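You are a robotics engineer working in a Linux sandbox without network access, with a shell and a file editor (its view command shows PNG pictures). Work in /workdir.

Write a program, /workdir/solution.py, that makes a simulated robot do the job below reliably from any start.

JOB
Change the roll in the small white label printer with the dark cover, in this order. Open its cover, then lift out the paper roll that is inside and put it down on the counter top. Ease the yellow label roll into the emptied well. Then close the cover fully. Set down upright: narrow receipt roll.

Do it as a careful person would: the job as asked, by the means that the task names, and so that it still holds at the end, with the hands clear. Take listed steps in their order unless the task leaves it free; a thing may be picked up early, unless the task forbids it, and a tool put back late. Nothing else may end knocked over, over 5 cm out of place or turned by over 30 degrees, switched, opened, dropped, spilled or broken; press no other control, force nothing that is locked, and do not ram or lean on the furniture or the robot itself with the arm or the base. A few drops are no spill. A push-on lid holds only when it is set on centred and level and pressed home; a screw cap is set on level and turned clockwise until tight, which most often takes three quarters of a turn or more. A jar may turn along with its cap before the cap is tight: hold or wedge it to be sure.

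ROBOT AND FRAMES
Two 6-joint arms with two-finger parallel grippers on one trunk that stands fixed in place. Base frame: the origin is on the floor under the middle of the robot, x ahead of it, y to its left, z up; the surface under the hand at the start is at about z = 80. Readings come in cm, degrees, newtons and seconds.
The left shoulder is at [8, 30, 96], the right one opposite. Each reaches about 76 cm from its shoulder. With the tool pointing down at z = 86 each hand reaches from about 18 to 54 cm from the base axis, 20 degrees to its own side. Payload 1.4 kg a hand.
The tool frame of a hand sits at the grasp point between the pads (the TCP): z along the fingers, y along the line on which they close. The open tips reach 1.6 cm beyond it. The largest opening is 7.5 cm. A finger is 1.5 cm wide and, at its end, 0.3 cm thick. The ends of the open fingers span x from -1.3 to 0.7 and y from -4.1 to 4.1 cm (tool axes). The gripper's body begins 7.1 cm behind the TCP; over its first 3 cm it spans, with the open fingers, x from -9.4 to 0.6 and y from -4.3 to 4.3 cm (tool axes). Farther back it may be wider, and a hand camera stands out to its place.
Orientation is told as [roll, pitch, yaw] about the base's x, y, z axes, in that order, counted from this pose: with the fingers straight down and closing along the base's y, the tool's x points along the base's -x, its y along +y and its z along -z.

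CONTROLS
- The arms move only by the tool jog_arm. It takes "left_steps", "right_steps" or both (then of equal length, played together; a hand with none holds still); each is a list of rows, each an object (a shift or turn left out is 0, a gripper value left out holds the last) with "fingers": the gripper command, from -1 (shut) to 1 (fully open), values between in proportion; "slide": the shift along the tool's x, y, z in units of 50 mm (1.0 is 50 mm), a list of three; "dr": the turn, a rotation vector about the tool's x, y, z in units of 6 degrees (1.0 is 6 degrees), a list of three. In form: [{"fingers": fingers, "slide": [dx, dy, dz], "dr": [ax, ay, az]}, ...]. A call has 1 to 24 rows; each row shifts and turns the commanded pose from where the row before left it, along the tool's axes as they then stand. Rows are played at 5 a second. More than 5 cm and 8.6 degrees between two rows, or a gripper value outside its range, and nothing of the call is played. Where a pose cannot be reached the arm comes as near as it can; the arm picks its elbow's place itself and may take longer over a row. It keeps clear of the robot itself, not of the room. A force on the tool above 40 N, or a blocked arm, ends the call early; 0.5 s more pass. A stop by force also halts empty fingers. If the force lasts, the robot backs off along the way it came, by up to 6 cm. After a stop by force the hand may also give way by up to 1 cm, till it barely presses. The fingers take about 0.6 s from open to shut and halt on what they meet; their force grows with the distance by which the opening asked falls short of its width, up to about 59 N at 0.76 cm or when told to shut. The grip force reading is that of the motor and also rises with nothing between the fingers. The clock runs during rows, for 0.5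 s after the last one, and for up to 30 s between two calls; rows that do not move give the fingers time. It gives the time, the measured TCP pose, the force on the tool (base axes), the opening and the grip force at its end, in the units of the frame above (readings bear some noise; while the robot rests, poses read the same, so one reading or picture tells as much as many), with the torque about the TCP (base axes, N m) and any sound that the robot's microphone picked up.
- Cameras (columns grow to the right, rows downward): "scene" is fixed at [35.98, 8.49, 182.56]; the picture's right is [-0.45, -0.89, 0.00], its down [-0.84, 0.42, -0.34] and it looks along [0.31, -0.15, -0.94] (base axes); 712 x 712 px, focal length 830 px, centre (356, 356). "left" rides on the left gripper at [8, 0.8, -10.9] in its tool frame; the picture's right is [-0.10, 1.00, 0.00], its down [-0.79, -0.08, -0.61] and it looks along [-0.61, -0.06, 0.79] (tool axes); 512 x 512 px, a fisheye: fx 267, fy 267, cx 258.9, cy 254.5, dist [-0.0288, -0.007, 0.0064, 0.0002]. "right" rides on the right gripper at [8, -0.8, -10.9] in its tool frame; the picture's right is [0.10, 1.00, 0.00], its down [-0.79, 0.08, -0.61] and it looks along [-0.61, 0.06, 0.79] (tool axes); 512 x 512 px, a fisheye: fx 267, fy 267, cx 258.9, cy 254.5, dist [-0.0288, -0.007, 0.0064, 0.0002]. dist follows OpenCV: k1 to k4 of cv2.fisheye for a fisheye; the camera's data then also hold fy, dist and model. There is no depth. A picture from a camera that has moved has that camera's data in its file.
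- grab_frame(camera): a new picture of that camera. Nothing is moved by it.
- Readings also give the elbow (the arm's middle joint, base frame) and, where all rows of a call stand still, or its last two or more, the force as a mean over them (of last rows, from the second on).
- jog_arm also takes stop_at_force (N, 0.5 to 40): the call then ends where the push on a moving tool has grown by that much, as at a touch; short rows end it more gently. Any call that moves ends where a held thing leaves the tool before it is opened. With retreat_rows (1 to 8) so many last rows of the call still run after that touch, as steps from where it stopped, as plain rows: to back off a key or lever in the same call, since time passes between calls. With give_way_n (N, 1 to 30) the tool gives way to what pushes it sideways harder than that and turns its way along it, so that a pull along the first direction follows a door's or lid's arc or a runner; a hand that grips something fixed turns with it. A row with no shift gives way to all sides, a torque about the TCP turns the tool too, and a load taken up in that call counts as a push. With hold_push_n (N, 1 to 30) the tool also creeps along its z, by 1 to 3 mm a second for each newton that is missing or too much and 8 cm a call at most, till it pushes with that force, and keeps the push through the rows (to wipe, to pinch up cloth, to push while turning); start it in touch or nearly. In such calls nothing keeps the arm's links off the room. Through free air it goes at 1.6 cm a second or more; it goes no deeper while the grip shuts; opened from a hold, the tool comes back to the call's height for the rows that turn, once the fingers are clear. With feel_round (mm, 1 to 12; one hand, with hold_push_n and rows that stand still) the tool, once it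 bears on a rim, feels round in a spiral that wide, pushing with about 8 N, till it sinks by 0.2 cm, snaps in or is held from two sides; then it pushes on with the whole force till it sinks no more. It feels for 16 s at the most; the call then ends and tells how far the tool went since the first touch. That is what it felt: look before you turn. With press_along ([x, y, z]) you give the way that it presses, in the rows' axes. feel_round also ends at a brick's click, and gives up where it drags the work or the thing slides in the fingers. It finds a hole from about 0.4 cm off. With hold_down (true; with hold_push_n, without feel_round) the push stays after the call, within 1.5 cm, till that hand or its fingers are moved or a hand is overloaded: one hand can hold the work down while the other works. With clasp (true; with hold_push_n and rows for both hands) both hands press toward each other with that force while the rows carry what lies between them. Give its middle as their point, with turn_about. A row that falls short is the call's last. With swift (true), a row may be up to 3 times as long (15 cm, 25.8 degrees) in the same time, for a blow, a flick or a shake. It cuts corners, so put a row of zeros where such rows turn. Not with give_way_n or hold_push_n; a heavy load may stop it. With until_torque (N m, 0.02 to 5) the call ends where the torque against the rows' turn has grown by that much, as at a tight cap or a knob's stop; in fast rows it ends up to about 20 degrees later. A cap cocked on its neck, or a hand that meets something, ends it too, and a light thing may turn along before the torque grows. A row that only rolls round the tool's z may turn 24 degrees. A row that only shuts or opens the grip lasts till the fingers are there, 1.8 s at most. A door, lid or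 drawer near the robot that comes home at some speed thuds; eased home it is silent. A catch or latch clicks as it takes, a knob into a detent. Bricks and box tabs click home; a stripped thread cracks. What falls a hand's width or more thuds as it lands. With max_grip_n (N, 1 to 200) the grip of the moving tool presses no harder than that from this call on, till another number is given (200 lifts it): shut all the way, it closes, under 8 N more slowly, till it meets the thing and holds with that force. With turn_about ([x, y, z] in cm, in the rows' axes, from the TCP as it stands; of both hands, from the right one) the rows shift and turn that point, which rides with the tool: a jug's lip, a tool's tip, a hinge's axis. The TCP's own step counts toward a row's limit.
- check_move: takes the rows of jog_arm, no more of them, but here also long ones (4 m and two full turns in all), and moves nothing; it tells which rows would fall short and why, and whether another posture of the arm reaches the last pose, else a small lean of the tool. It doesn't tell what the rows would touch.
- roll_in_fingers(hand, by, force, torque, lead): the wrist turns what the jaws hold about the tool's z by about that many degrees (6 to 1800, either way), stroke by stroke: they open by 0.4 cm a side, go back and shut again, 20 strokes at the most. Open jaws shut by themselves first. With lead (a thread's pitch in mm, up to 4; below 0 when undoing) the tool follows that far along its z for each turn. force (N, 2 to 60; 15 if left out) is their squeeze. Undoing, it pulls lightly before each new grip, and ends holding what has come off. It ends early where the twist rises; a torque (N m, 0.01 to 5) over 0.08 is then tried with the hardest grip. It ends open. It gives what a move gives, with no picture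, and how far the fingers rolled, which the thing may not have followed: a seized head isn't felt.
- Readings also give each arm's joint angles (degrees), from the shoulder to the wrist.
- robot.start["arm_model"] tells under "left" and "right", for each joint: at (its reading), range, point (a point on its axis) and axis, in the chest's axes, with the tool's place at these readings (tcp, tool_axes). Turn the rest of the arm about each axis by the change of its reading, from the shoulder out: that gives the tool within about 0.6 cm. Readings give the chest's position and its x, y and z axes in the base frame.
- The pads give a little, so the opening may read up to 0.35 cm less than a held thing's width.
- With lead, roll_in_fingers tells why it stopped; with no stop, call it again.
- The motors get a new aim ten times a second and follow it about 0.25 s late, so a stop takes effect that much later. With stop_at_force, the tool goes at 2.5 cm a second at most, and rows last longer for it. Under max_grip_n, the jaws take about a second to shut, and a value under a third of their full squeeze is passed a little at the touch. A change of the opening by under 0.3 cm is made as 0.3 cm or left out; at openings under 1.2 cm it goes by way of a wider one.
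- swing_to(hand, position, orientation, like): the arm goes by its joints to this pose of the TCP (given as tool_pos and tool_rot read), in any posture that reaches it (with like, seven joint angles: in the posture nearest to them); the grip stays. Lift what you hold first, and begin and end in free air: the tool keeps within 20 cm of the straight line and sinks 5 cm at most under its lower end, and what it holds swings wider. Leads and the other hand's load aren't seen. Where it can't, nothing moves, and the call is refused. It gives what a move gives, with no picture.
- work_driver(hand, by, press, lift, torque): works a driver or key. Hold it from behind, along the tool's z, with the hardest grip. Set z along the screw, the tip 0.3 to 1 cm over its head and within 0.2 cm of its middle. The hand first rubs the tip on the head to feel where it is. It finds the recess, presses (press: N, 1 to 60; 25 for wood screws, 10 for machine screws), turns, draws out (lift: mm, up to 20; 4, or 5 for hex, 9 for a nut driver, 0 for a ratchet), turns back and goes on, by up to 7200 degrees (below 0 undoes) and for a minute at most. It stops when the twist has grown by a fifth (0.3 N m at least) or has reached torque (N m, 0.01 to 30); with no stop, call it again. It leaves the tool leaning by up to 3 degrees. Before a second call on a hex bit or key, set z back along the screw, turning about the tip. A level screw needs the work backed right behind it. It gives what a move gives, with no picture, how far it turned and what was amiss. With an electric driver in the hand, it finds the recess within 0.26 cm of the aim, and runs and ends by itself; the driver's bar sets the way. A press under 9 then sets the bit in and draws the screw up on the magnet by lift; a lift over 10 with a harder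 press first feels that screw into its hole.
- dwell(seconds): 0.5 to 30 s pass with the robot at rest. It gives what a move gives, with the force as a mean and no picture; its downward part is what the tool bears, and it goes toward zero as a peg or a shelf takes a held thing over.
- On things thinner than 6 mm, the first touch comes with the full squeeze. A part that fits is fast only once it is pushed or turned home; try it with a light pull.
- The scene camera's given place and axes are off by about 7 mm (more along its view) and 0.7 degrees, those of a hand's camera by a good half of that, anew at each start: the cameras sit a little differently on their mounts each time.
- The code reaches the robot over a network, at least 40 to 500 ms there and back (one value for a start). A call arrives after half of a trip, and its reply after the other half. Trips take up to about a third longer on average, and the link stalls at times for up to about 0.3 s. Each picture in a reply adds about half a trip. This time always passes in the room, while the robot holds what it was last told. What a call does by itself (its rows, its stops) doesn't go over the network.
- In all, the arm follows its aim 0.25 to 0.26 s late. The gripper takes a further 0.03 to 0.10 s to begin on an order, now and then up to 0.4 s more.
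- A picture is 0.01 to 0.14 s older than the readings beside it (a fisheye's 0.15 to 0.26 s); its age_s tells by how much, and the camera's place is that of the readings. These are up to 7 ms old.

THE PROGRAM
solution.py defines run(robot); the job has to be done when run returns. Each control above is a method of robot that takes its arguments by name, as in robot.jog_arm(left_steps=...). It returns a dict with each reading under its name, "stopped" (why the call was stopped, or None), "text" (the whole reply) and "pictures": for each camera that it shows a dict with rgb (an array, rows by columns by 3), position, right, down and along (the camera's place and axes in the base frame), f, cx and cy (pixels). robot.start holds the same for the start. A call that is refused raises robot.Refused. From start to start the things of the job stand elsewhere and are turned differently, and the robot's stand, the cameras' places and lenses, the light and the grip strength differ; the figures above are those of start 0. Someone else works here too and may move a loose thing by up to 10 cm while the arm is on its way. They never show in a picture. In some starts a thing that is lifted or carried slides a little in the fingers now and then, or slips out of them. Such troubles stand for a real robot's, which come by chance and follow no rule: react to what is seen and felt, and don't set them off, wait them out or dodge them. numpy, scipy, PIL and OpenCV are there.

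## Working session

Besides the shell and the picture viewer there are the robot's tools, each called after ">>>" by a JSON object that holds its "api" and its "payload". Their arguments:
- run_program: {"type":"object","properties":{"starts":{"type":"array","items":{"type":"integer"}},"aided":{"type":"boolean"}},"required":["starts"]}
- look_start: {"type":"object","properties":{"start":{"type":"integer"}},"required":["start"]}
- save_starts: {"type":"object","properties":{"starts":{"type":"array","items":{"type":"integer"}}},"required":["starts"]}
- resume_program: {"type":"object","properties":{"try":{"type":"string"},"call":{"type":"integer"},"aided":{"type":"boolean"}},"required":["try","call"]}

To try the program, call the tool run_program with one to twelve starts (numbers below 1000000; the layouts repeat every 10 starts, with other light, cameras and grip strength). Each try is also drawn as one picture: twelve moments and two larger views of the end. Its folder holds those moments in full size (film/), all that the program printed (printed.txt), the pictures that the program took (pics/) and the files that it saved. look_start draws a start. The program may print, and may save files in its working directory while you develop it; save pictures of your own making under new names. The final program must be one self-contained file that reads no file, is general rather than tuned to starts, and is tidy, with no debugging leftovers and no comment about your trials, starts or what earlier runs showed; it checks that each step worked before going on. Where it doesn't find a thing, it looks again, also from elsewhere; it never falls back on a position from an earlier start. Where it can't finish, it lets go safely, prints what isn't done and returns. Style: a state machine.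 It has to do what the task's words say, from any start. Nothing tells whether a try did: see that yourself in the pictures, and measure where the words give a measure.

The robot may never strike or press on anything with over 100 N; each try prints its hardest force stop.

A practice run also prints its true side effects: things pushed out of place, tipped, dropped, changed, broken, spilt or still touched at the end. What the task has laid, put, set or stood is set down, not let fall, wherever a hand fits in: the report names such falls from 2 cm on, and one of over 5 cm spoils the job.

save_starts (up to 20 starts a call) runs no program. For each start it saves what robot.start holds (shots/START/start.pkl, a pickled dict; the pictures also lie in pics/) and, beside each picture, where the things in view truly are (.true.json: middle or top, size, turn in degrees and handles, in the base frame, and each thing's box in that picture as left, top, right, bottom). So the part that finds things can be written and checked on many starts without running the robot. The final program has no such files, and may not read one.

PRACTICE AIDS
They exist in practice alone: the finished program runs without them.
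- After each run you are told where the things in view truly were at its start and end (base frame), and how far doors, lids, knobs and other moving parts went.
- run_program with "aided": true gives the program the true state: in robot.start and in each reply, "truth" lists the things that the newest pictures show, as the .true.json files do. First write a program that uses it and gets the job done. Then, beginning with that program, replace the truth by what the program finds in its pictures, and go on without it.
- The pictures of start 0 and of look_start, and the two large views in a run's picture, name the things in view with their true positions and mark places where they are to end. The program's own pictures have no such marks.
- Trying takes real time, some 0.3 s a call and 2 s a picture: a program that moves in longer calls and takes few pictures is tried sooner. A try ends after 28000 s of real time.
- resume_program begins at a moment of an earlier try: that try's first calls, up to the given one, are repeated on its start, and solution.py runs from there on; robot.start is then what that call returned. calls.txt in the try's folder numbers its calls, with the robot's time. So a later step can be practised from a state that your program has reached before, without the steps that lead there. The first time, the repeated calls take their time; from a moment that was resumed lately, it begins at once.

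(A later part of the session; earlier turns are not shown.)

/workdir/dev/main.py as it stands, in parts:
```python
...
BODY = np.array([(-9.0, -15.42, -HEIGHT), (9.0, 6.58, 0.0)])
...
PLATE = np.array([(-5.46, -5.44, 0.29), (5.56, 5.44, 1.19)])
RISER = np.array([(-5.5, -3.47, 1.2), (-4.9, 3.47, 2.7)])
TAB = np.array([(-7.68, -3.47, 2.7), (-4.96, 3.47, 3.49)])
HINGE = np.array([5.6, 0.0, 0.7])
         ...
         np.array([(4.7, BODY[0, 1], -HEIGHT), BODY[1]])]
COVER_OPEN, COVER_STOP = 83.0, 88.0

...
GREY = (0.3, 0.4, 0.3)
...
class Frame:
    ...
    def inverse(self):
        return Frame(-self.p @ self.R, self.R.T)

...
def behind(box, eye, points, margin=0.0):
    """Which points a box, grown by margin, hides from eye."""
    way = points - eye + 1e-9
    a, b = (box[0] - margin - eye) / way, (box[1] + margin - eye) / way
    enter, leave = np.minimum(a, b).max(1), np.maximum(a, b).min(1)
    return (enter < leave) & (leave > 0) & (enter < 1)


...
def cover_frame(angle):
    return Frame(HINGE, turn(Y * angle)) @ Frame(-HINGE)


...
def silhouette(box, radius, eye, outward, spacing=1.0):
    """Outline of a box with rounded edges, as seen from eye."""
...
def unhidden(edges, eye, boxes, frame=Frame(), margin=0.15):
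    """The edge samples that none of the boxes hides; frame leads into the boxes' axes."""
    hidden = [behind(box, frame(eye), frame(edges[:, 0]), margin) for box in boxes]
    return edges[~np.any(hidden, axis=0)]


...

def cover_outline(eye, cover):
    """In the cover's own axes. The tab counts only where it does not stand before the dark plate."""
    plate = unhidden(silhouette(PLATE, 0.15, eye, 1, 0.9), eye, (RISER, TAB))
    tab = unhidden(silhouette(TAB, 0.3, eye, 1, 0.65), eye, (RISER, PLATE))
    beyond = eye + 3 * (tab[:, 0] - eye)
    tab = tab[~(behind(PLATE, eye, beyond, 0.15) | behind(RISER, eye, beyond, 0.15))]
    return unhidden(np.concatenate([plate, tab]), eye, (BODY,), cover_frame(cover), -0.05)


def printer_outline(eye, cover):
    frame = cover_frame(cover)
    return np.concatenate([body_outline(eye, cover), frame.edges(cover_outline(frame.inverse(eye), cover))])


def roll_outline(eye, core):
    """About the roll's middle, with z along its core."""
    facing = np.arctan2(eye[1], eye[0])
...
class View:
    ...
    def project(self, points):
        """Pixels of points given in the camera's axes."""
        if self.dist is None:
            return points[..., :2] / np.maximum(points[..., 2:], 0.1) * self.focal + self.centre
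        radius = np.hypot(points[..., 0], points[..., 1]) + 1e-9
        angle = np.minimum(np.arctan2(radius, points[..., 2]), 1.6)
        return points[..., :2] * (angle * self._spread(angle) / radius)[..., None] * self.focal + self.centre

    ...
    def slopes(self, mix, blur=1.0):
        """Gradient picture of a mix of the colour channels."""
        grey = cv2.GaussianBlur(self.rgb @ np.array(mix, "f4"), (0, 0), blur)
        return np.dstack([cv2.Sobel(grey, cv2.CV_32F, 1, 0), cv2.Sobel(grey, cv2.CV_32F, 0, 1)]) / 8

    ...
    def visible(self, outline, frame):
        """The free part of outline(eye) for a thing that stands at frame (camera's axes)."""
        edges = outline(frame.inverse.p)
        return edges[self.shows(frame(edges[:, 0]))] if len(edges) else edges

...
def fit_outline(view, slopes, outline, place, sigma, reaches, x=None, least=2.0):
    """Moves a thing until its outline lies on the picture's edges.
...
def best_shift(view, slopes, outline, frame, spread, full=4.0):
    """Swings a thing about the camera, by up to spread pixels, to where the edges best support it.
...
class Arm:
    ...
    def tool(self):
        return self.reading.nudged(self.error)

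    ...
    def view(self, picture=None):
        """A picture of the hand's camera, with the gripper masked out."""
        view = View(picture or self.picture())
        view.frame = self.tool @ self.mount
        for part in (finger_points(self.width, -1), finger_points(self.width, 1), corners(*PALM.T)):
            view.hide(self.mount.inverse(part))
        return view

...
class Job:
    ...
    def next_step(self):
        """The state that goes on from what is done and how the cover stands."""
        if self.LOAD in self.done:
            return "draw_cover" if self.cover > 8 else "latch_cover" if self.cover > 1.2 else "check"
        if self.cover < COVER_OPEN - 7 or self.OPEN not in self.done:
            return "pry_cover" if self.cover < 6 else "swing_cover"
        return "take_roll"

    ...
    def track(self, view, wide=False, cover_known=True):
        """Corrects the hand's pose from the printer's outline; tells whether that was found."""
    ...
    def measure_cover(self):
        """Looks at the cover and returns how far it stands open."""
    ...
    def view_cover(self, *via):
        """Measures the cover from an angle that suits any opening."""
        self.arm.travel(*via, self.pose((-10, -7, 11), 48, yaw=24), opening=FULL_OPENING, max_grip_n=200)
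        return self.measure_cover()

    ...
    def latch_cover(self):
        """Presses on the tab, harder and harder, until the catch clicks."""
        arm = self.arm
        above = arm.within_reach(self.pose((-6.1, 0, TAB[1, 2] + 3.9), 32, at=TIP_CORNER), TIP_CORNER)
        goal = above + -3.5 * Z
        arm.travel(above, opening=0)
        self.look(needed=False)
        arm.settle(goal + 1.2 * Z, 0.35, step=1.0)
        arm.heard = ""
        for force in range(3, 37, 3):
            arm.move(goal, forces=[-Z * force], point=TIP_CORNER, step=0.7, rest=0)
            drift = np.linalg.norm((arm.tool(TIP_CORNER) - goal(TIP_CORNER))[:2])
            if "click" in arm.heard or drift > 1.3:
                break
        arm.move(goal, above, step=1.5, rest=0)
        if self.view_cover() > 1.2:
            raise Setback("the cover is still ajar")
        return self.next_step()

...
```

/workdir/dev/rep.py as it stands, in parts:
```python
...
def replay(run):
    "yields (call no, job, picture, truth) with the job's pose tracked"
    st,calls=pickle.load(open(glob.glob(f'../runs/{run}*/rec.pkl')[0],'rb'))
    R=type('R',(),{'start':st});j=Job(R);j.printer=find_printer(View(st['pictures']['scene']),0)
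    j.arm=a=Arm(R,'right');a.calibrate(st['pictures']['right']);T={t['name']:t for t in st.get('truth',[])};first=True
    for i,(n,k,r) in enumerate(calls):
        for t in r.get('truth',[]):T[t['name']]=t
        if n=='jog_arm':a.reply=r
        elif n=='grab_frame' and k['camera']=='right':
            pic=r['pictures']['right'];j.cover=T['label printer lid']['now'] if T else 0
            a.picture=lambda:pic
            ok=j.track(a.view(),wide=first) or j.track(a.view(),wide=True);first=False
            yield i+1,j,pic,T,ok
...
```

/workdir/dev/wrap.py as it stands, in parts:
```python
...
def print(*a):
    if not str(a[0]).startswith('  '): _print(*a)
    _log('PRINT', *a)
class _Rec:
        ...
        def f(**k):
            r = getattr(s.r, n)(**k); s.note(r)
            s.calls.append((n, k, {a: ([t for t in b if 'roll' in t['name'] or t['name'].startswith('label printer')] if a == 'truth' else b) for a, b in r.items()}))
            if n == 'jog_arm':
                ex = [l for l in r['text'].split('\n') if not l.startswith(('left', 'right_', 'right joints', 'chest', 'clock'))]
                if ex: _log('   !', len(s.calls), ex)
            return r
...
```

View /tmp/a.png

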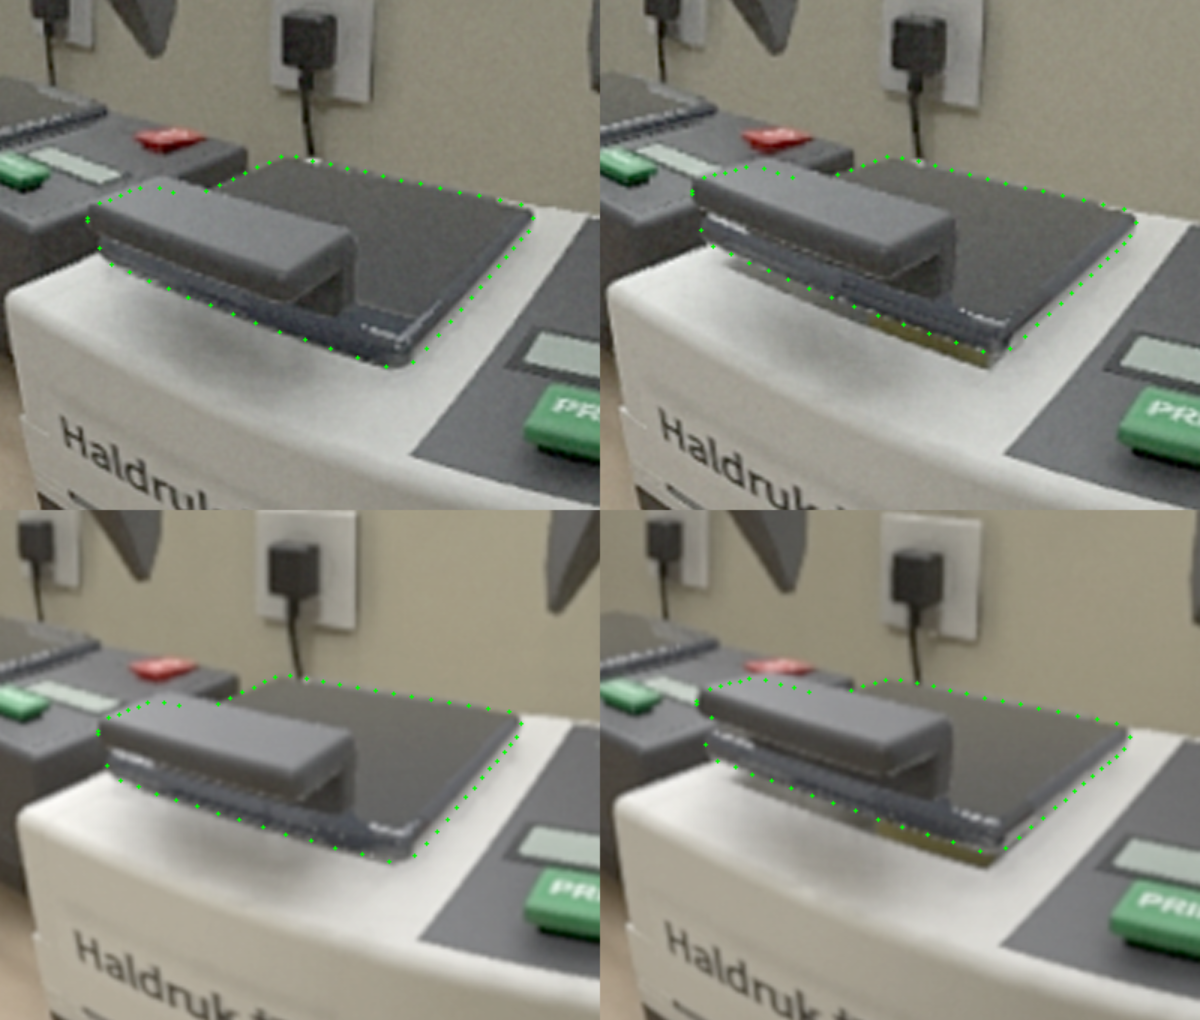

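```bash
cd /workdir/dev && python3 - <<'E'
s=open('main.py').read()
a=s.index('def cover_outline'); b=s.index('def printer_outline')
s=s[:a]+'''def cover_outline(eye, cover):
    """In the cover's own axes. The tab is darker than the room but lighter than the plate.

    The plate's lower front edge is left out, as the rim of the well looks the same when the cover is ajar."""
    plate = unhidden(silhouette(PLATE, 0.15, eye, 1, 0.9), eye, (RISER, TAB))
    if cover < 20:
        plate = plate[plate[:, 0, 0] > PLATE[0, 0] + 0.2]
    tab = unhidden(silhouette(TAB, 0.3, eye, 1, 0.5), eye, (RISER, PLATE))
    beyond = eye + 3 * (tab[:, 0] - eye)
    before_plate = behind(PLATE, eye, beyond, 0.15) | behind(RISER, eye, beyond, 0.15)
    tab[before_plate, 2] *= -1
    tab = tab[~before_plate | (tab[:, 0, 2] > TAB[1, 2] - 0.3)]
    return unhidden(np.concatenate([plate, tab]), eye, (BODY,), cover_frame(cover), -0.05)


'''+s[b:]
open('main.py','w').write(s)
E
cat > t12.py <<'E'
from rep import *
for run in sys.argv[1:]:
  for i,j,pic,T,ok in replay(run):
        a0=T['label printer lid']['now']
        if np.linalg.norm(j.printer.inverse(j.arm.tool.p)-(-10,-7,11))>1.5 and not 6<a0<20: continue
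        v=j.arm.view(pic);j.track(v,cover_known=False)
        seen=v.frame.inverse@j.printer;fine=v.slopes(GREY);coarse=v.slopes(GREY,1.5)
        o=[]
        for a in ((0,2.4) if a0<4 else ()):
            x,sh,c=fit_outline(v,fine,lambda eye:cover_outline(eye,a),lambda x:seen@cover_frame(a+x[0]),(6,),(4,3,2));o+=['%.1f %.2f'%(a+x[0],sh)]
        print(run,i,a0,'%.1f'%j.measure_cover(),o,np.array([best_shift(v,coarse,lambda eye:cover_outline(eye,a),seen@cover_frame(a),0)[0] for a in range(int(a0)-3,int(a0)+6)]))
E
python3 t12.py 016_start0 016_start1 016_start2 015 014
```

```text
016_start0 5 -0.0 2.1 ['2.1 0.69', '2.1 0.69'] [0.47 0.51 0.52 0.51 0.64 0.74 0.72 0.51 0.49]
016_start0 16 11.2 11.9 [] [0.21 0.4  0.5  0.69 0.62 0.32 0.23 0.19 0.17]
016_start0 30 83.8 83.8 [] [0.78 0.83 0.84 0.84 0.83 0.83 0.82 0.81 0.75]
016_start0 78 83.8 83.7 [] [0.77 0.83 0.84 0.84 0.84 0.83 0.82 0.78 0.66]
016_start0 84 2.4 4.3 ['2.7 0.40', '2.7 0.40'] [0.51 0.51 0.55 0.57 0.64 0.68 0.66 0.54 0.54]
016_start1 5 -0.0 1.9 ['1.9 0.69', '1.9 0.69'] [0.48 0.53 0.52 0.54 0.73 0.68 0.67 0.55 0.55]
016_start1 16 11.4 11.7 [] [0.34 0.55 0.69 0.83 0.8  0.57 0.36 0.31 0.29]
016_start1 82 83.0 82.8 [] [0.86 0.86 0.86 0.85 0.84 0.82 0.79 0.76 0.7 ]
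016_start1 88 2.5 4.1 ['1.5 0.47', '4.1 0.67'] [0.56 0.54 0.55 0.57 0.66 0.66 0.58 0.53 0.51]
016_start2 5 -0.0 2.0 ['2.0 0.73', '2.0 0.73'] [0.48 0.53 0.52 0.53 0.7  0.72 0.68 0.52 0.5 ]
016_start2 16 11.7 12.0 [] [0.32 0.48 0.66 0.77 0.79 0.68 0.38 0.34 0.3 ]
016_start2 30 83.2 82.9 [] [0.87 0.87 0.86 0.85 0.84 0.82 0.81 0.76 0.62]
016_start2 79 83.2 83.1 [] [0.87 0.87 0.87 0.86 0.85 0.84 0.81 0.78 0.65]
016_start2 86 2.4 4.3 ['2.4 0.38', '4.3 0.67'] [0.55 0.53 0.57 0.57 0.66 0.66 0.67 0.56 0.53]
015 5 -0.0 2.2 ['2.2 0.67', '2.2 0.67'] [0.47 0.51 0.52 0.51 0.64 0.73 0.74 0.51 0.49]
015 16 11.3 12.0 [] [0.22 0.42 0.5  0.69 0.64 0.34 0.23 0.2  0.17]
015 30 83.8 83.6 [] [0.79 0.84 0.85 0.84 0.83 0.82 0.81 0.78 0.71]
015 58 83.8 83.8 [] [0.78 0.85 0.86 0.85 0.84 0.84 0.83 0.8  0.67]
015 66 83.8 83.8 [] [0.77 0.84 0.85 0.85 0.85 0.84 0.82 0.8  0.68]
015 72 83.8 83.7 [] [0.77 0.84 0.84 0.85 0.84 0.84 0.83 0.8  0.74]
015 78 83.8 83.7 [] [0.79 0.84 0.85 0.85 0.85 0.85 0.83 0.8  0.68]
015 84 83.8 83.8 [] [0.74 0.82 0.84 0.84 0.84 0.83 0.81 0.77 0.64]
015 90 83.8 83.7 [] [0.79 0.83 0.84 0.84 0.84 0.83 0.82 0.8  0.66]
015 96 83.8 83.8 [] [0.77 0.83 0.84 0.84 0.84 0.82 0.81 0.7  0.66]
015 102 83.8 83.8 [] [0.78 0.83 0.84 0.84 0.84 0.83 0.82 0.79 0.74]
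014 15 11.4 11.4 [] [0.37 0.57 0.69 0.84 0.78 0.46 0.35 0.3  0.28]
```

```bash
cd /workdir/dev && cat > t13.py <<'E'
from rep import *
ims=[]
for run,ids in (('016_start0',(3,5,16,84)),('016_start2',(16,30))):
  for i,j,pic,T,ok in replay(run):
    if i in ids:
        v=j.arm.view(pic);j.track(v,cover_known=False)
        seen=v.frame.inverse@j.printer
        a=T['label printer lid']['now'];f=seen@cover_frame(a)
        S=5
        im=cv2.resize((255*(v.rgb/255)**.6).astype('u1'),None,fx=S,fy=S,interpolation=cv2.INTER_CUBIC)
        for p in v.project(f(v.visible(lambda e:cover_outline(e,a),f)[:,0])): cv2.circle(im,tuple(((p+.5)*S).astype(int)),2,(0,255,0),-1)
        im=np.pad(im,((400,400),(400,400),(0,0)))
        c=(v.project(f(np.array([-5,0,2.5])))*S).astype(int)+400
        ims.append(im[c[1]-220:c[1]+220,c[0]-280:c[0]+280][::-1,::-1])
cv2.imwrite('/tmp/a.png',np.vstack([np.hstack(ims[:3]),np.hstack(ims[3:])])[...,::-1])
E
python3 t13.py
```

```text
(no output)
```

View /tmp/a.png

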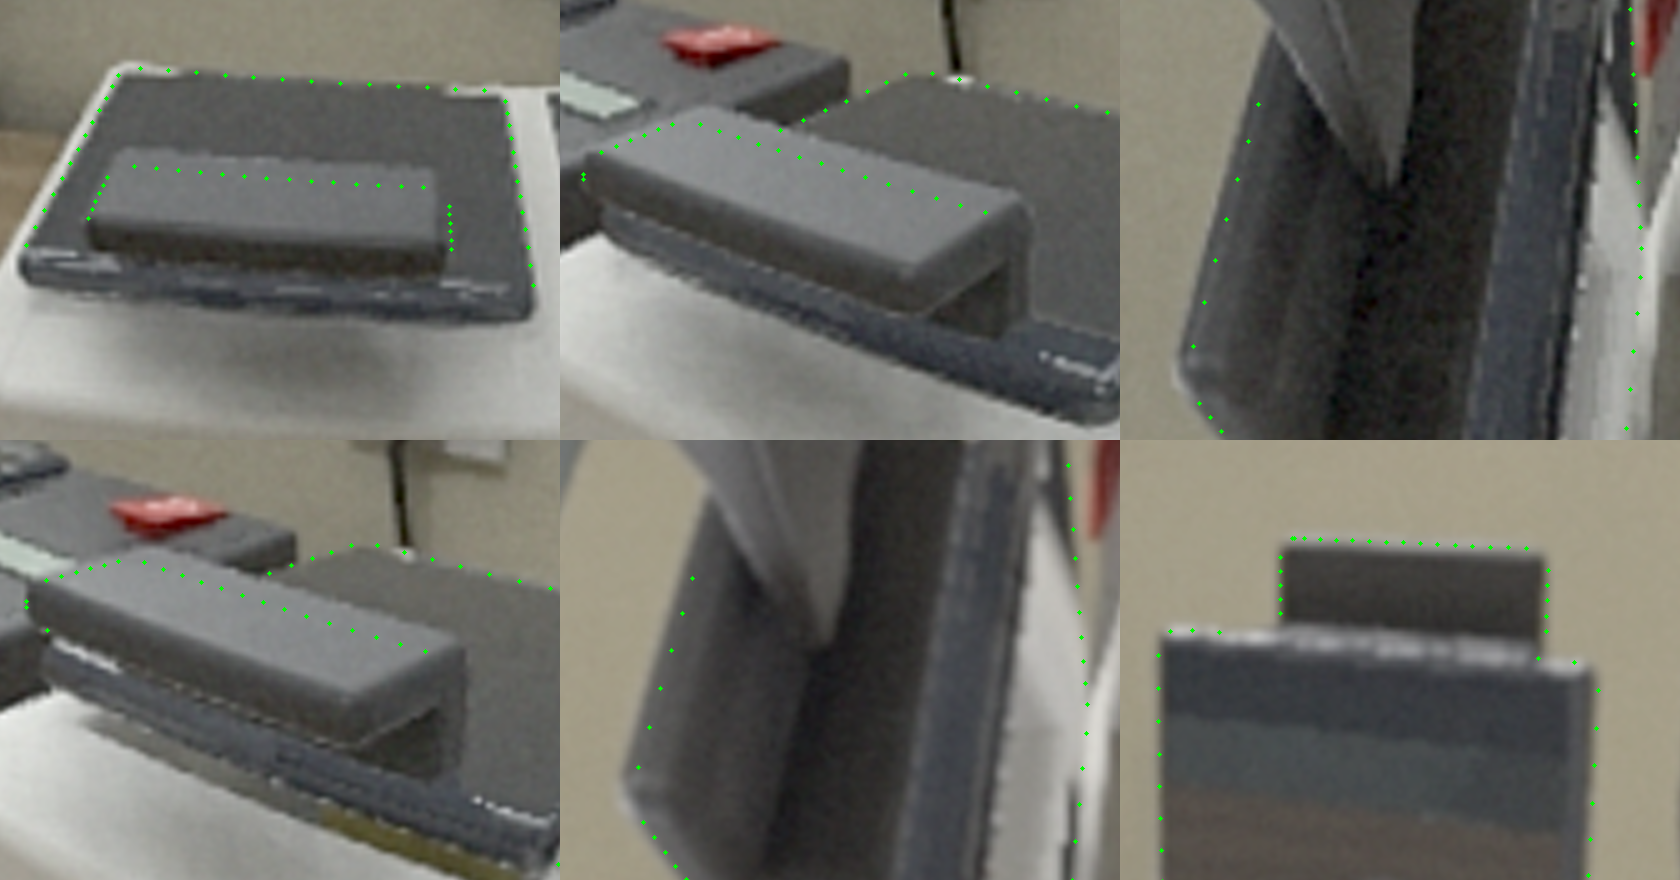

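```bash
cd /workdir/dev && cat > t14.py <<'E'
from rep import *
D=[]
for run,ids in (('016_start0',(3,5,84)),('016_start1',(3,5,88)),('016_start2',(3,5,86)),('015',(3,5))):
  for i,j,pic,T,ok in replay(run):
    if i in ids:
        v=j.arm.view(pic);j.track(v,cover_known=False)
        D.append((v,v.frame.inverse@j.printer,v.slopes(GREY),v.slopes(GREY,1.5),T['label printer lid']['now']))
print([d[-1] for d in D])
for xr in (-4.96,-4.6,-4.5,-4.4,-4.3,-4.2):
    TAB[1,0]=xr;RISER[1,0]=xr;o=[];s=[]
    for v,seen,fine,coarse,a0 in D:
        a=max(np.arange(10),key=lambda a:best_shift(v,coarse,lambda eye:cover_outline(eye,a),seen@cover_frame(a),0)[0])
        for _ in range(2):
            x,sh,c=fit_outline(v,fine,lambda eye:cover_outline(eye,a),lambda x:seen@cover_frame(a+x[0]),(6,),(4,3,2));a+=x[0]
        o.append(a-a0);s.append(sh)
    print(xr,np.array(o),np.mean(s).round(2))
E
python3 t14.py
```

```text
[-0.0, -0.0, 2.4, -0.0, -0.0, 2.5, -0.0, -0.0, 2.4, -0.0, -0.0]
-4.96 [2.07 2.14 1.93 2.03 1.95 1.62 1.96 2.03 1.88 2.06 2.15] 0.71
-4.6 [1.23 1.34 1.27 1.21 1.27 1.04 1.16 1.29 1.21 1.25 1.35] 0.74
-4.5 [0.99 1.1  1.07 0.97 1.06 0.87 0.92 1.06 1.02 1.05 1.1 ] 0.74
-4.4 [0.77 0.85 0.86 0.75 0.84 0.69 0.68 0.82 0.81 0.82 0.85] 0.74
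-4.3 [0.56 0.6  0.63 0.53 0.62 0.49 0.43 0.59 0.62 0.58 0.6 ] 0.72
-4.2 [0.33 0.35 0.41 0.32 0.39 0.3  0.21 0.36 0.41 0.33 0.36] 0.69
```

```bash
cd /workdir/dev && sed -i 's/silhouette(TAB, 0.3, eye, 1, 0.5)/silhouette(TAB, 0.15, eye, 1, 0.5)/' main.py && python3 t14.py
```

```text
[-0.0, -0.0, 2.4, -0.0, -0.0, 2.5, -0.0, -0.0, 2.4, -0.0, -0.0]
-4.96 [1.79 1.89 1.72 1.76 1.73 1.44 1.71 1.78 1.66 1.79 1.91] 0.7
-4.6 [0.96 1.06 1.04 0.94 1.05 0.83 0.9  1.02 1.   0.94 1.06] 0.71
-4.5 [0.73 0.82 0.82 0.71 0.82 0.64 0.66 0.79 0.8  0.72 0.82] 0.71
-4.4 [0.48 0.56 0.6  0.48 0.59 0.43 0.42 0.55 0.57 0.5  0.57] 0.69
-4.3 [0.23 0.31 0.38 0.26 0.35 0.24 0.17 0.3  0.36 0.27 0.32] 0.66
-4.2 [ 0.01  0.05  0.16  0.05  0.11  0.12 -0.09  0.06  0.14  0.03  0.06] 0.65
```

```bash
cd /workdir/dev && python3 - <<'E'
s=open('main.py').read()
s=s.replace("RISER = np.array([(-5.5, -3.47, 1.2), (-4.9, 3.47, 2.7)])","RISER = np.array([(-5.5, -3.47, 1.2), (-4.3, 3.47, 2.7)])").replace("(-4.96, 3.47, 3.49)","(-4.3, 3.47, 3.49)")
s=s.replace("COVER_OPEN, COVER_STOP = 83.0, 88.0","COVER_AJAR, COVER_OPEN, COVER_STOP = 1.5, 83.0, 88.0")
s=s.replace("self.cover > 1.2","self.cover > COVER_AJAR").replace("self.view_cover() > 1.2","self.view_cover() > COVER_AJAR")
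open('main.py','w').write(s)
E
python3 t12.py 016_start0 016_start2 | cut -c1-60; cd ..; cat dev/main.py dev/wrap.py > solution.py
```

```text
016_start0 5 -0.0 0.3 ['0.3 0.50', '2.5 0.54'] [0.46 0.51 0.
016_start0 16 11.2 11.6 [] [0.24 0.43 0.5  0.7  0.62 0.3  0.
016_start0 30 83.8 83.8 [] [0.75 0.81 0.82 0.83 0.83 0.83 0.
016_start0 78 83.8 83.7 [] [0.74 0.8  0.83 0.83 0.83 0.83 0.
016_start0 84 2.4 2.8 ['2.8 0.57', '2.8 0.57'] [0.5  0.51 0.
016_start2 5 -0.0 0.3 ['0.3 0.52', '1.7 0.57'] [0.48 0.53 0.
016_start2 16 11.7 11.6 [] [0.34 0.52 0.63 0.79 0.77 0.55 0.
016_start2 30 83.2 83.1 [] [0.85 0.86 0.85 0.84 0.83 0.82 0.
016_start2 79 83.2 83.3 [] [0.84 0.86 0.86 0.86 0.85 0.84 0.
016_start2 86 2.4 2.8 ['2.8 0.52', '2.8 0.52'] [0.5  0.52 0.
```

>>> {"api": "run_program", "payload": {"starts": [3,4,5,6,2], "aided": true}}

```text
start 3: the program ran to its end; ended at 138 s after 97 calls; force stops 0; side effects: none; picture: runs/017_start3/film.png
truly, at the start (base frame, cm): label printer lid middle [60.6, -20.6, 92.2], turned to -0.0 degrees (shut 0.0, open 79.0); narrow receipt roll middle [62.0, -20.6, 88.2], turned 90.0 degrees; sales counter top top [54.5, 20.0, 80.0], turned -90.0 degrees; yellow label roll middle [40.5, -19.1, 82.2], turned -112.0 degrees; label printer well top [62.0, -20.6, 86.0], turned -90.0 degrees; bundle of void invoices middle [33.5, 32.0, 80.3], turned -90.0 degrees; label printer print key middle [55.8, -31.4, 91.7], slid to -0.0 (shut 0.0, open 0.4); label printer middle [62.0, -25.0, 85.5], turned -90.0 degrees; banknote counter start key middle [59.3, 47.6, 95.7], slid to -0.0 (shut 0.0, open 0.4); label printer power switch middle [67.5, -32.9, 91.5], turned to -7.0 degrees (shut -7.0, open 7.0); uv note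 checker middle [66.8, 30.0, 87.0], turned -90.0 degrees; wad of banknotes middle [32.5, 58.0, 80.5], turned -90.0 degrees; uv note checker power switch middle [69.7, 23.0, 94.5], turned to -7.0 degrees (shut -7.0, open 7.0); receipt printer lid middle [66.1, 6.9, 90.2], turned to -0.0 degrees (shut 0.0, open 79.0); receipt printer print key middle [62.3, -2.9, 89.7], slid to -0.0 (shut 0.0, open 0.4); fresh ribbon cassette middle [30.5, -64.0, 81.4], turned -90.0 degrees
truly, at the end (base frame, cm): label printer lid middle [60.6, -20.6, 92.2], turned to -0.0 degrees (shut 0.0, open 79.0); narrow receipt roll middle [42.6, 1.8, 82.2], turned 132.0 degrees; sales counter top top [54.5, 20.0, 80.0], turned -90.0 degrees; yellow label roll middle [62.4, -20.5, 88.2], turned -132.0 degrees; label printer well top [62.0, -20.6, 86.0], turned -90.0 degrees; bundle of void invoices middle [33.5, 32.0, 80.3], turned -90.0 degrees; receipt printer print key middle [62.3, -2.9, 89.7], slid to -0.0 (shut 0.0, open 0.4); receipt printer lid middle [66.1, 6.9, 90.2], turned to -0.0 degrees (shut 0.0, open 79.0); banknote counter start key middle [59.3, 47.6, 95.7], slid to -0.0 (shut 0.0, open 0.4); receipt printer middle [67.5, 3.0, 84.5], turned -90.0 degrees; uv note checker middle [66.8, 30.0, 87.0], turned -90.0 degrees; wad of banknotes middle [32.5, 58.0, 80.5], turned -90.0 degrees; uv note checker power switch middle [69.7, 23.0, 94.5], turned to -7.0 degrees (shut -7.0, open 7.0); receipt printer power switch middle [72.0, -4.4, 89.5], turned to -7.0 degrees (shut -7.0, open 7.0); label printer middle [62.0, -25.0, 85.5], turned -90.0 degrees; label printer print key middle [55.8, -31.4, 91.8], slid to -0.0 (shut 0.0, open 0.4)
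truly, parts that move: label printer lid turns from 0 (shut) to 79 (open) degrees: -0 at the start, -0 to 82.6 on the way, -0 at the end; label printer print key slides from 0 (shut) to 4 (open) mm: -0 at the start, -0 to -0 on the way, -0 at the end; banknote counter start key slides from 0 (shut) to 4 (open) mm: -0 at the start, -0 to -0 on the way, -0 at the end; label printer power switch turns from -7 (shut) to 7 (open) degrees: -7 at the start, -7 to -7 on the way, -7 at the end; uv note checker power switch turns from -7 (shut) to 7 (open) degrees: -7 at the start, -7 to -7 on the way, -7 at the end; receipt printer lid turns from 0 (shut) to 79 (open) degrees: -0 at the start, -0 to -0 on the way, -0 at the end; receipt printer print key slides from 0 (shut) to 4 (open) mm: -0 at the start, -0 to -0 on the way, -0 at the end; receipt printer power switch turns from -7 (shut) to 7 (open) degrees: -7 at the start, -7 to -7 on the way, -7 at the end
The roll is changed and the cover is shut.

start 4: the program ran to its end; ended at 161 s after 96 calls; force stops 0; side effects: none; picture: runs/017_start4/film.png
truly, at the start (base frame, cm): label printer lid middle [60.6, -15.6, 92.2], turned to -0.0 degrees (shut 0.0, open 79.0); narrow receipt roll middle [62.0, -15.6, 88.2], turned 90.0 degrees; sales counter top top [54.5, 25.0, 80.0], turned -90.0 degrees; yellow label roll middle [43.0, -9.8, 82.2], turned -70.0 degrees; label printer well top [62.0, -15.6, 86.0], turned -90.0 degrees; bundle of void invoices middle [33.5, 37.0, 80.3], turned -90.0 degrees; label printer print key middle [55.8, -26.4, 91.7], slid to -0.0 (shut 0.0, open 0.4); label printer middle [62.0, -20.0, 85.5], turned -90.0 degrees; label printer power switch middle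 [67.5, -27.9, 91.5], turned to -7.0 degrees (shut -7.0, open 7.0); uv note checker power switch middle [69.7, 28.0, 94.5], turned to -7.0 degrees (shut -7.0, open 7.0); uv note checker middle [66.8, 35.0, 87.0], turned -90.0 degrees; banknote counter start key middle [59.3, 52.6, 95.7], slid to -0.0 (shut 0.0, open 0.4); fresh ribbon cassette middle [30.5, -59.0, 81.4], turned -90.0 degrees; receipt printer lid middle [66.1, 11.9, 90.2], turned to -0.0 degrees (shut 0.0, open 79.0); wad of banknotes middle [32.5, 63.0, 80.5], turned -90.0 degrees; dot matrix invoice printer lid middle [65.8, -52.8, 95.0], turned to -0.0 degrees (shut 0.0, open 79.0)
truly, at the end (base frame, cm): label printer lid middle [60.6, -15.6, 92.2], turned to -0.0 degrees (shut 0.0, open 79.0); narrow receipt roll middle [42.0, 10.8, 82.2], turned 138.0 degrees; sales counter top top [54.5, 25.0, 80.0], turned -90.0 degrees; yellow label roll middle [62.2, -15.5, 88.2], turned -98.0 degrees; label printer well top [62.0, -15.6, 86.0], turned -90.0 degrees; bundle of void invoices middle [33.5, 37.0, 80.3], turned -90.0 degrees; receipt printer print key middle [62.3, 2.1, 89.7], slid to -0.0 (shut 0.0, open 0.4); receipt printer lid middle [66.1, 11.9, 90.2], turned to -0.0 degrees (shut 0.0, open 79.0); receipt printer middle [67.5, 8.0, 84.5], turned -90.0 degrees; uv note checker power switch middle [69.7, 28.0, 94.5], turned to -7.0 degrees (shut -7.0, open 7.0); uv note checker middle [66.8, 35.0, 87.0], turned -90.0 degrees; banknote counter start key middle [59.3, 52.6, 95.7], slid to -0.0 (shut 0.0, open 0.4); receipt printer power switch middle [72.0, 0.6, 89.5], turned to -7.0 degrees (shut -7.0, open 7.0); wad of banknotes middle [32.5, 63.0, 80.5], turned -90.0 degrees; label printer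 middle [62.0, -20.0, 85.5], turned -90.0 degrees; label printer print key middle [55.8, -26.4, 91.8], slid to -0.0 (shut 0.0, open 0.4)
truly, parts that move: label printer lid turns from 0 (shut) to 79 (open) degrees: -0 at the start, -0 to 84 on the way, -0 at the end; label printer print key slides from 0 (shut) to 4 (open) mm: -0 at the start, -0 to -0 on the way, -0 at the end; label printer power switch turns from -7 (shut) to 7 (open) degrees: -7 at the start, -7 to -7 on the way, -7 at the end; uv note checker power switch turns from -7 (shut) to 7 (open) degrees: -7 at the start, -7 to -7 on the way, -7 at the end; banknote counter start key slides from 0 (shut) to 4 (open) mm: -0 at the start, -0 to -0 on the way, -0 at the end; receipt printer lid turns from 0 (shut) to 79 (open) degrees: -0 at the start, -0 to -0 on the way, -0 at the end; dot matrix invoice printer lid turns from 0 (shut) to 79 (open) degrees: -0 at the start, -0 to -0 on the way, -0 at the end; receipt printer print key slides from 0 (shut) to 4 (open) mm: -0 at the start, -0 to -0 on the way, -0 at the end
The roll is changed and the cover is shut.

start 5: the program ran to its end; ended at 160 s after 99 calls; force stops 0; side effects: none; picture: runs/017_start5/film.png
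truly, at the start (base frame, cm): label printer lid middle [65.6, -15.6, 92.2], turned to -0.0 degrees (shut 0.0, open 79.0); narrow receipt roll middle [67.0, -15.6, 88.2], turned 90.0 degrees; sales counter top top [59.5, 25.0, 80.0], turned -90.0 degrees; yellow label roll middle [43.3, -28.2, 82.2], turned 20.0 degrees; label printer well top [67.0, -15.6, 86.0], turned -90.0 degrees; bundle of void invoices middle [38.5, 37.0, 80.3], turned -90.0 degrees; label printer print key middle [60.8, -26.4, 91.7], slid to -0.0 (shut 0.0, open 0.4); label printer middle [67.0, -20.0, 85.5], turned -90.0 degrees; fresh ribbon cassette middle [35.5, -59.0, 81.4], turned -90.0 degrees; label printer power switch middle [72.5, -27.9, 91.5], turned to -7.0 degrees (shut -7.0, open 7.0); wad of banknotes middle [37.5, 63.0, 80.5], turned -90.0 degrees; banknote counter start key middle [64.3, 52.6, 95.7], slid to -0.0 (shut 0.0, open 0.4); sales counter third upper drawer middle [42.9, -8.5, 61.9], slid to 0.0 (shut 0.0, open 28.5); uv note checker power switch middle [74.7, 28.0, 94.5], turned to -7.0 degrees (shut -7.0, open 7.0); uv note checker middle [71.8, 35.0, 87.0], turned -90.0 degrees; receipt printer lid middle [71.1, 11.9, 90.2], turned to -0.0 degrees (shut 0.0, open 79.0)
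truly, at the end (base frame, cm): label printer lid middle [65.6, -15.6, 92.2], turned to -0.0 degrees (shut 0.0, open 79.0); narrow receipt roll middle [47.3, -7.5, 82.2], turned 118.0 degrees; sales counter top top [59.5, 25.0, 80.0], turned -90.0 degrees; label printer well top [67.0, -15.6, 86.0], turned -90.0 degrees; bundle of void invoices middle [38.5, 37.0, 80.3], turned -90.0 degrees; label printer print key middle [60.8, -26.4, 91.8], slid to -0.0 (shut 0.0, open 0.4); receipt printer print key middle [67.3, 2.1, 89.7], slid to -0.0 (shut 0.0, open 0.4); label printer middle [67.0, -20.0, 85.5], turned -90.0 degrees; receipt printer lid middle [71.1, 11.9, 90.2], turned to -0.0 degrees (shut 0.0, open 79.0); receipt printer power switch middle [77.0, 0.6, 89.5], turned to -7.0 degrees (shut -7.0, open 7.0); label printer power switch middle [72.5, -27.9, 91.5], turned to -7.0 degrees (shut -7.0, open 7.0); receipt printer middle [72.5, 8.0, 84.5], turned -90.0 degrees; wad of banknotes middle [37.5, 63.0, 80.5], turned -90.0 degrees; banknote counter start key middle [64.3, 52.6, 95.7], slid to -0.0 (shut 0.0, open 0.4); uv note checker power switch middle [74.7, 28.0, 94.5], turned to -7.0 degrees (shut -7.0, open 7.0); uv note checker middle [71.8, 35.0, 87.0], turned -90.0 degrees
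truly, parts that move: label printer lid turns from 0 (shut) to 79 (open) degrees: -0 at the start, -0 to 83.7 on the way, -0 at the end; label printer print key slides from 0 (shut) to 4 (open) mm: -0 at the start, -0 to -0 on the way, -0 at the end; label printer power switch turns from -7 (shut) to 7 (open) degrees: -7 at the start, -7 to -7 on the way, -7 at the end; banknote counter start key slides from 0 (shut) to 4 (open) mm: -0 at the start, -0 to -0 on the way, -0 at the end; sales counter third upper drawer slides from 0 (shut) to 285 (open) mm: 0 at the start, 0 to 0 on the way, 0 at the end; uv note checker power switch turns from -7 (shut) to 7 (open) degrees: -7 at the start, -7 to -7 on the way, -7 at the end; receipt printer lid turns from 0 (shut) to 79 (open) degrees: -0 at the start, -0 to -0 on the way, -0 at the end; dot matrix invoice printer lid turns from 0 (shut) to 79 (open) degrees: -0 at the start, -0 to -0 on the way, -0 at the end
The roll is changed and the cover is shut.

start 6: the program ran to its end; ended at 188 s after 130 calls; force stops 0; side effects: none; picture: runs/017_start6/film.png
truly, at the start (base frame, cm): label printer lid middle [60.6, -20.6, 92.2], turned to -0.0 degrees (shut 0.0, open 79.0); narrow receipt roll middle [62.0, -20.6, 88.2], turned 90.0 degrees; sales counter top top [54.5, 20.0, 80.0], turned -90.0 degrees; yellow label roll middle [45.2, -36.9, 82.2], turned -126.0 degrees; label printer well top [62.0, -20.6, 86.0], turned -90.0 degrees; bundle of void invoices middle [33.5, 32.0, 80.3], turned -90.0 degrees; label printer print key middle [55.8, -31.4, 91.7], slid to -0.0 (shut 0.0, open 0.4); label printer middle [62.0, -25.0, 85.5], turned -90.0 degrees; banknote counter start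 key middle [59.3, 47.6, 95.7], slid to -0.0 (shut 0.0, open 0.4); label printer power switch middle [67.5, -32.9, 91.5], turned to -7.0 degrees (shut -7.0, open 7.0); uv note checker middle [66.8, 30.0, 87.0], turned -90.0 degrees; wad of banknotes middle [32.5, 58.0, 80.5], turned -90.0 degrees; uv note checker power switch middle [69.7, 23.0, 94.5], turned to -7.0 degrees (shut -7.0, open 7.0); receipt printer lid middle [66.1, 6.9, 90.2], turned to -0.0 degrees (shut 0.0, open 79.0); receipt printer print key middle [62.3, -2.9, 89.7], slid to -0.0 (shut 0.0, open 0.4); fresh ribbon cassette middle [30.5, -64.0, 81.4], turned -90.0 degrees
truly, at the end (base frame, cm): label printer lid middle [60.6, -20.5, 92.2], turned to -0.0 degrees (shut 0.0, open 79.0); narrow receipt roll middle [39.0, 1.6, 82.2], turned 148.0 degrees; sales counter top top [54.5, 20.0, 80.0], turned -90.0 degrees; yellow label roll middle [62.4, -20.6, 88.2], turned -114.0 degrees; label printer well top [62.0, -20.5, 86.0], turned -90.0 degrees; bundle of void invoices middle [33.5, 32.0, 80.3], turned -90.0 degrees; receipt printer print key middle [62.3, -2.9, 89.7], slid to -0.0 (shut 0.0, open 0.4); banknote counter start key middle [59.3, 47.6, 95.7], slid to -0.0 (shut 0.0, open 0.4); receipt printer lid middle [66.1, 6.9, 90.2], turned to -0.0 degrees (shut 0.0, open 79.0); uv note checker middle [66.8, 30.0, 87.0], turned -90.0 degrees; wad of banknotes middle [32.5, 58.0, 80.5], turned -90.0 degrees; uv note checker power switch middle [69.7, 23.0, 94.5], turned to -7.0 degrees (shut -7.0, open 7.0); receipt printer middle [67.5, 3.0, 84.5], turned -90.0 degrees; receipt printer power switch middle [72.0, -4.4, 89.5], turned to -7.0 degrees (shut -7.0, open 7.0); sales counter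 second upper drawer middle [37.9, 53.5, 61.9], slid to 0.0 (shut 0.0, open 28.5); label printer print key middle [55.8, -31.4, 91.8], slid to -0.0 (shut 0.0, open 0.4)
truly, parts that move: label printer lid turns from 0 (shut) to 79 (open) degrees: -0 at the start, -0 to 84.6 on the way, -0 at the end; label printer print key slides from 0 (shut) to 4 (open) mm: -0 at the start, -0 to -0 on the way, -0 at the end; banknote counter start key slides from 0 (shut) to 4 (open) mm: -0 at the start, -0 to -0 on the way, -0 at the end; label printer power switch turns from -7 (shut) to 7 (open) degrees: -7 at the start, -7 to -7 on the way, -7 at the end; uv note checker power switch turns from -7 (shut) to 7 (open) degrees: -7 at the start, -7 to -7 on the way, -7 at the end; receipt printer lid turns from 0 (shut) to 79 (open) degrees: -0 at the start, -0 to -0 on the way, -0 at the end; receipt printer print key slides from 0 (shut) to 4 (open) mm: -0 at the start, -0 to -0 on the way, -0 at the end; sales counter second upper drawer slides from 0 (shut) to 285 (open) mm: 0 at the start, 0 to 0 on the way, 0 at the end
take_roll: the fingers did not get down beside the roll
take_roll: the move was cut short (stopped in row 12 (right hand): the held thing left the tool; the commanded pose is now the measured one)
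recover: the old roll is not in the fingers
The roll is changed and the cover is shut.

start 2: the program ran to its end; ended at 149 s after 104 calls; force stops 0; side effects: none; picture: runs/017_start2/film.png
truly, at the start (base frame, cm): label printer lid middle [70.6, -10.6, 92.2], turned to -0.0 degrees (shut 0.0, open 79.0); narrow receipt roll middle [72.0, -10.6, 88.2], turned 90.0 degrees; sales counter top top [64.5, 30.0, 80.0], turned -90.0 degrees; yellow label roll middle [42.8, -16.3, 82.2], turned -121.0 degrees; bundle of void invoices middle [43.5, 42.0, 80.3], turned -90.0 degrees; fresh ribbon cassette middle [40.5, -54.0, 81.4], turned -90.0 degrees; label printer print key middle [65.8, -21.4, 91.7], slid to -0.0 (shut 0.0, open 0.4); label printer middle [72.0, -15.0, 85.5], turned -90.0 degrees; sales counter third upper drawer middle [47.9, -3.5, 61.9], slid to 0.0 (shut 0.0, open 28.5); label printer power switch middle [77.5, -22.9, 91.5], turned to -7.0 degrees (shut -7.0, open 7.0); receipt printer lid middle [76.1, 16.9, 90.2], turned to -0.0 degrees (shut 0.0, open 79.0); wad of banknotes middle [42.5, 68.0, 80.5], turned -90.0 degrees; receipt printer print key middle [72.3, 7.1, 89.7], slid to -0.0 (shut 0.0, open 0.4); uv note checker power switch middle [79.7, 33.0, 94.5], turned to -7.0 degrees (shut -7.0, open 7.0); dot matrix invoice printer lid middle [75.8, -47.8, 95.0], turned to -0.0 degrees (shut 0.0, open 79.0); banknote counter start key middle [69.3, 57.6, 95.7], slid to -0.0 (shut 0.0, open 0.4)
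truly, at the end (base frame, cm): label printer lid middle [70.6, -10.6, 92.2], turned to -0.0 degrees (shut 0.0, open 79.0); narrow receipt roll middle [52.6, 1.7, 82.2], turned 123.0 degrees; sales counter top top [64.5, 30.0, 80.0], turned -90.0 degrees; yellow label roll middle [72.1, -10.7, 88.2], turned -141.0 degrees; bundle of void invoices middle [43.5, 42.0, 80.3], turned -90.0 degrees; receipt printer print key middle [72.3, 7.1, 89.7], slid to -0.0 (shut 0.0, open 0.4); label printer print key middle [65.8, -21.4, 91.8], slid to -0.0 (shut 0.0, open 0.4); label printer middle [72.0, -15.0, 85.5], turned -90.0 degrees; receipt printer lid middle [76.1, 16.9, 90.2], turned to -0.0 degrees (shut 0.0, open 79.0); receipt printer power switch middle [82.0, 5.6, 89.5], turned to -7.0 degrees (shut -7.0, open 7.0); receipt printer middle [77.5, 13.0, 84.5], turned -90.0 degrees; label printer power switch middle [77.5, -22.9, 91.5], turned to -7.0 degrees (shut -7.0, open 7.0); sales counter third upper drawer middle [47.9, -3.5, 61.9], slid to 0.0 (shut 0.0, open 28.5); wad of banknotes middle [42.5, 68.0, 80.5], turned -90.0 degrees; uv note checker power switch middle [79.7, 33.0, 94.5], turned to -7.0 degrees (shut -7.0, open 7.0); banknote counter start key middle [69.3, 57.6, 95.7], slid to -0.0 (shut 0.0, open 0.4)
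truly, parts that move: label printer lid turns from 0 (shut) to 79 (open) degrees: -0 at the start, -0 to 83.4 on the way, -0 at the end; label printer print key slides from 0 (shut) to 4 (open) mm: -0 at the start, -0 to -0 on the way, -0 at the end; sales counter third upper drawer slides from 0 (shut) to 285 (open) mm: 0 at the start, 0 to 0 on the way, 0 at the end; label printer power switch turns from -7 (shut) to 7 (open) degrees: -7 at the start, -7 to -7 on the way, -7 at the end; receipt printer lid turns from 0 (shut) to 79 (open) degrees: -0 at the start, -0 to -0 on the way, -0 at the end; receipt printer print key slides from 0 (shut) to 4 (open) mm: -0 at the start, -0 to -0 on the way, -0 at the end; uv note checker power switch turns from -7 (shut) to 7 (open) degrees: -7 at the start, -7 to -7 on the way, -7 at the end; dot matrix invoice printer lid turns from 0 (shut) to 79 (open) degrees: -0 at the start, -0 to -0 on the way, -0 at the end
The roll is changed and the cover is shut.
```

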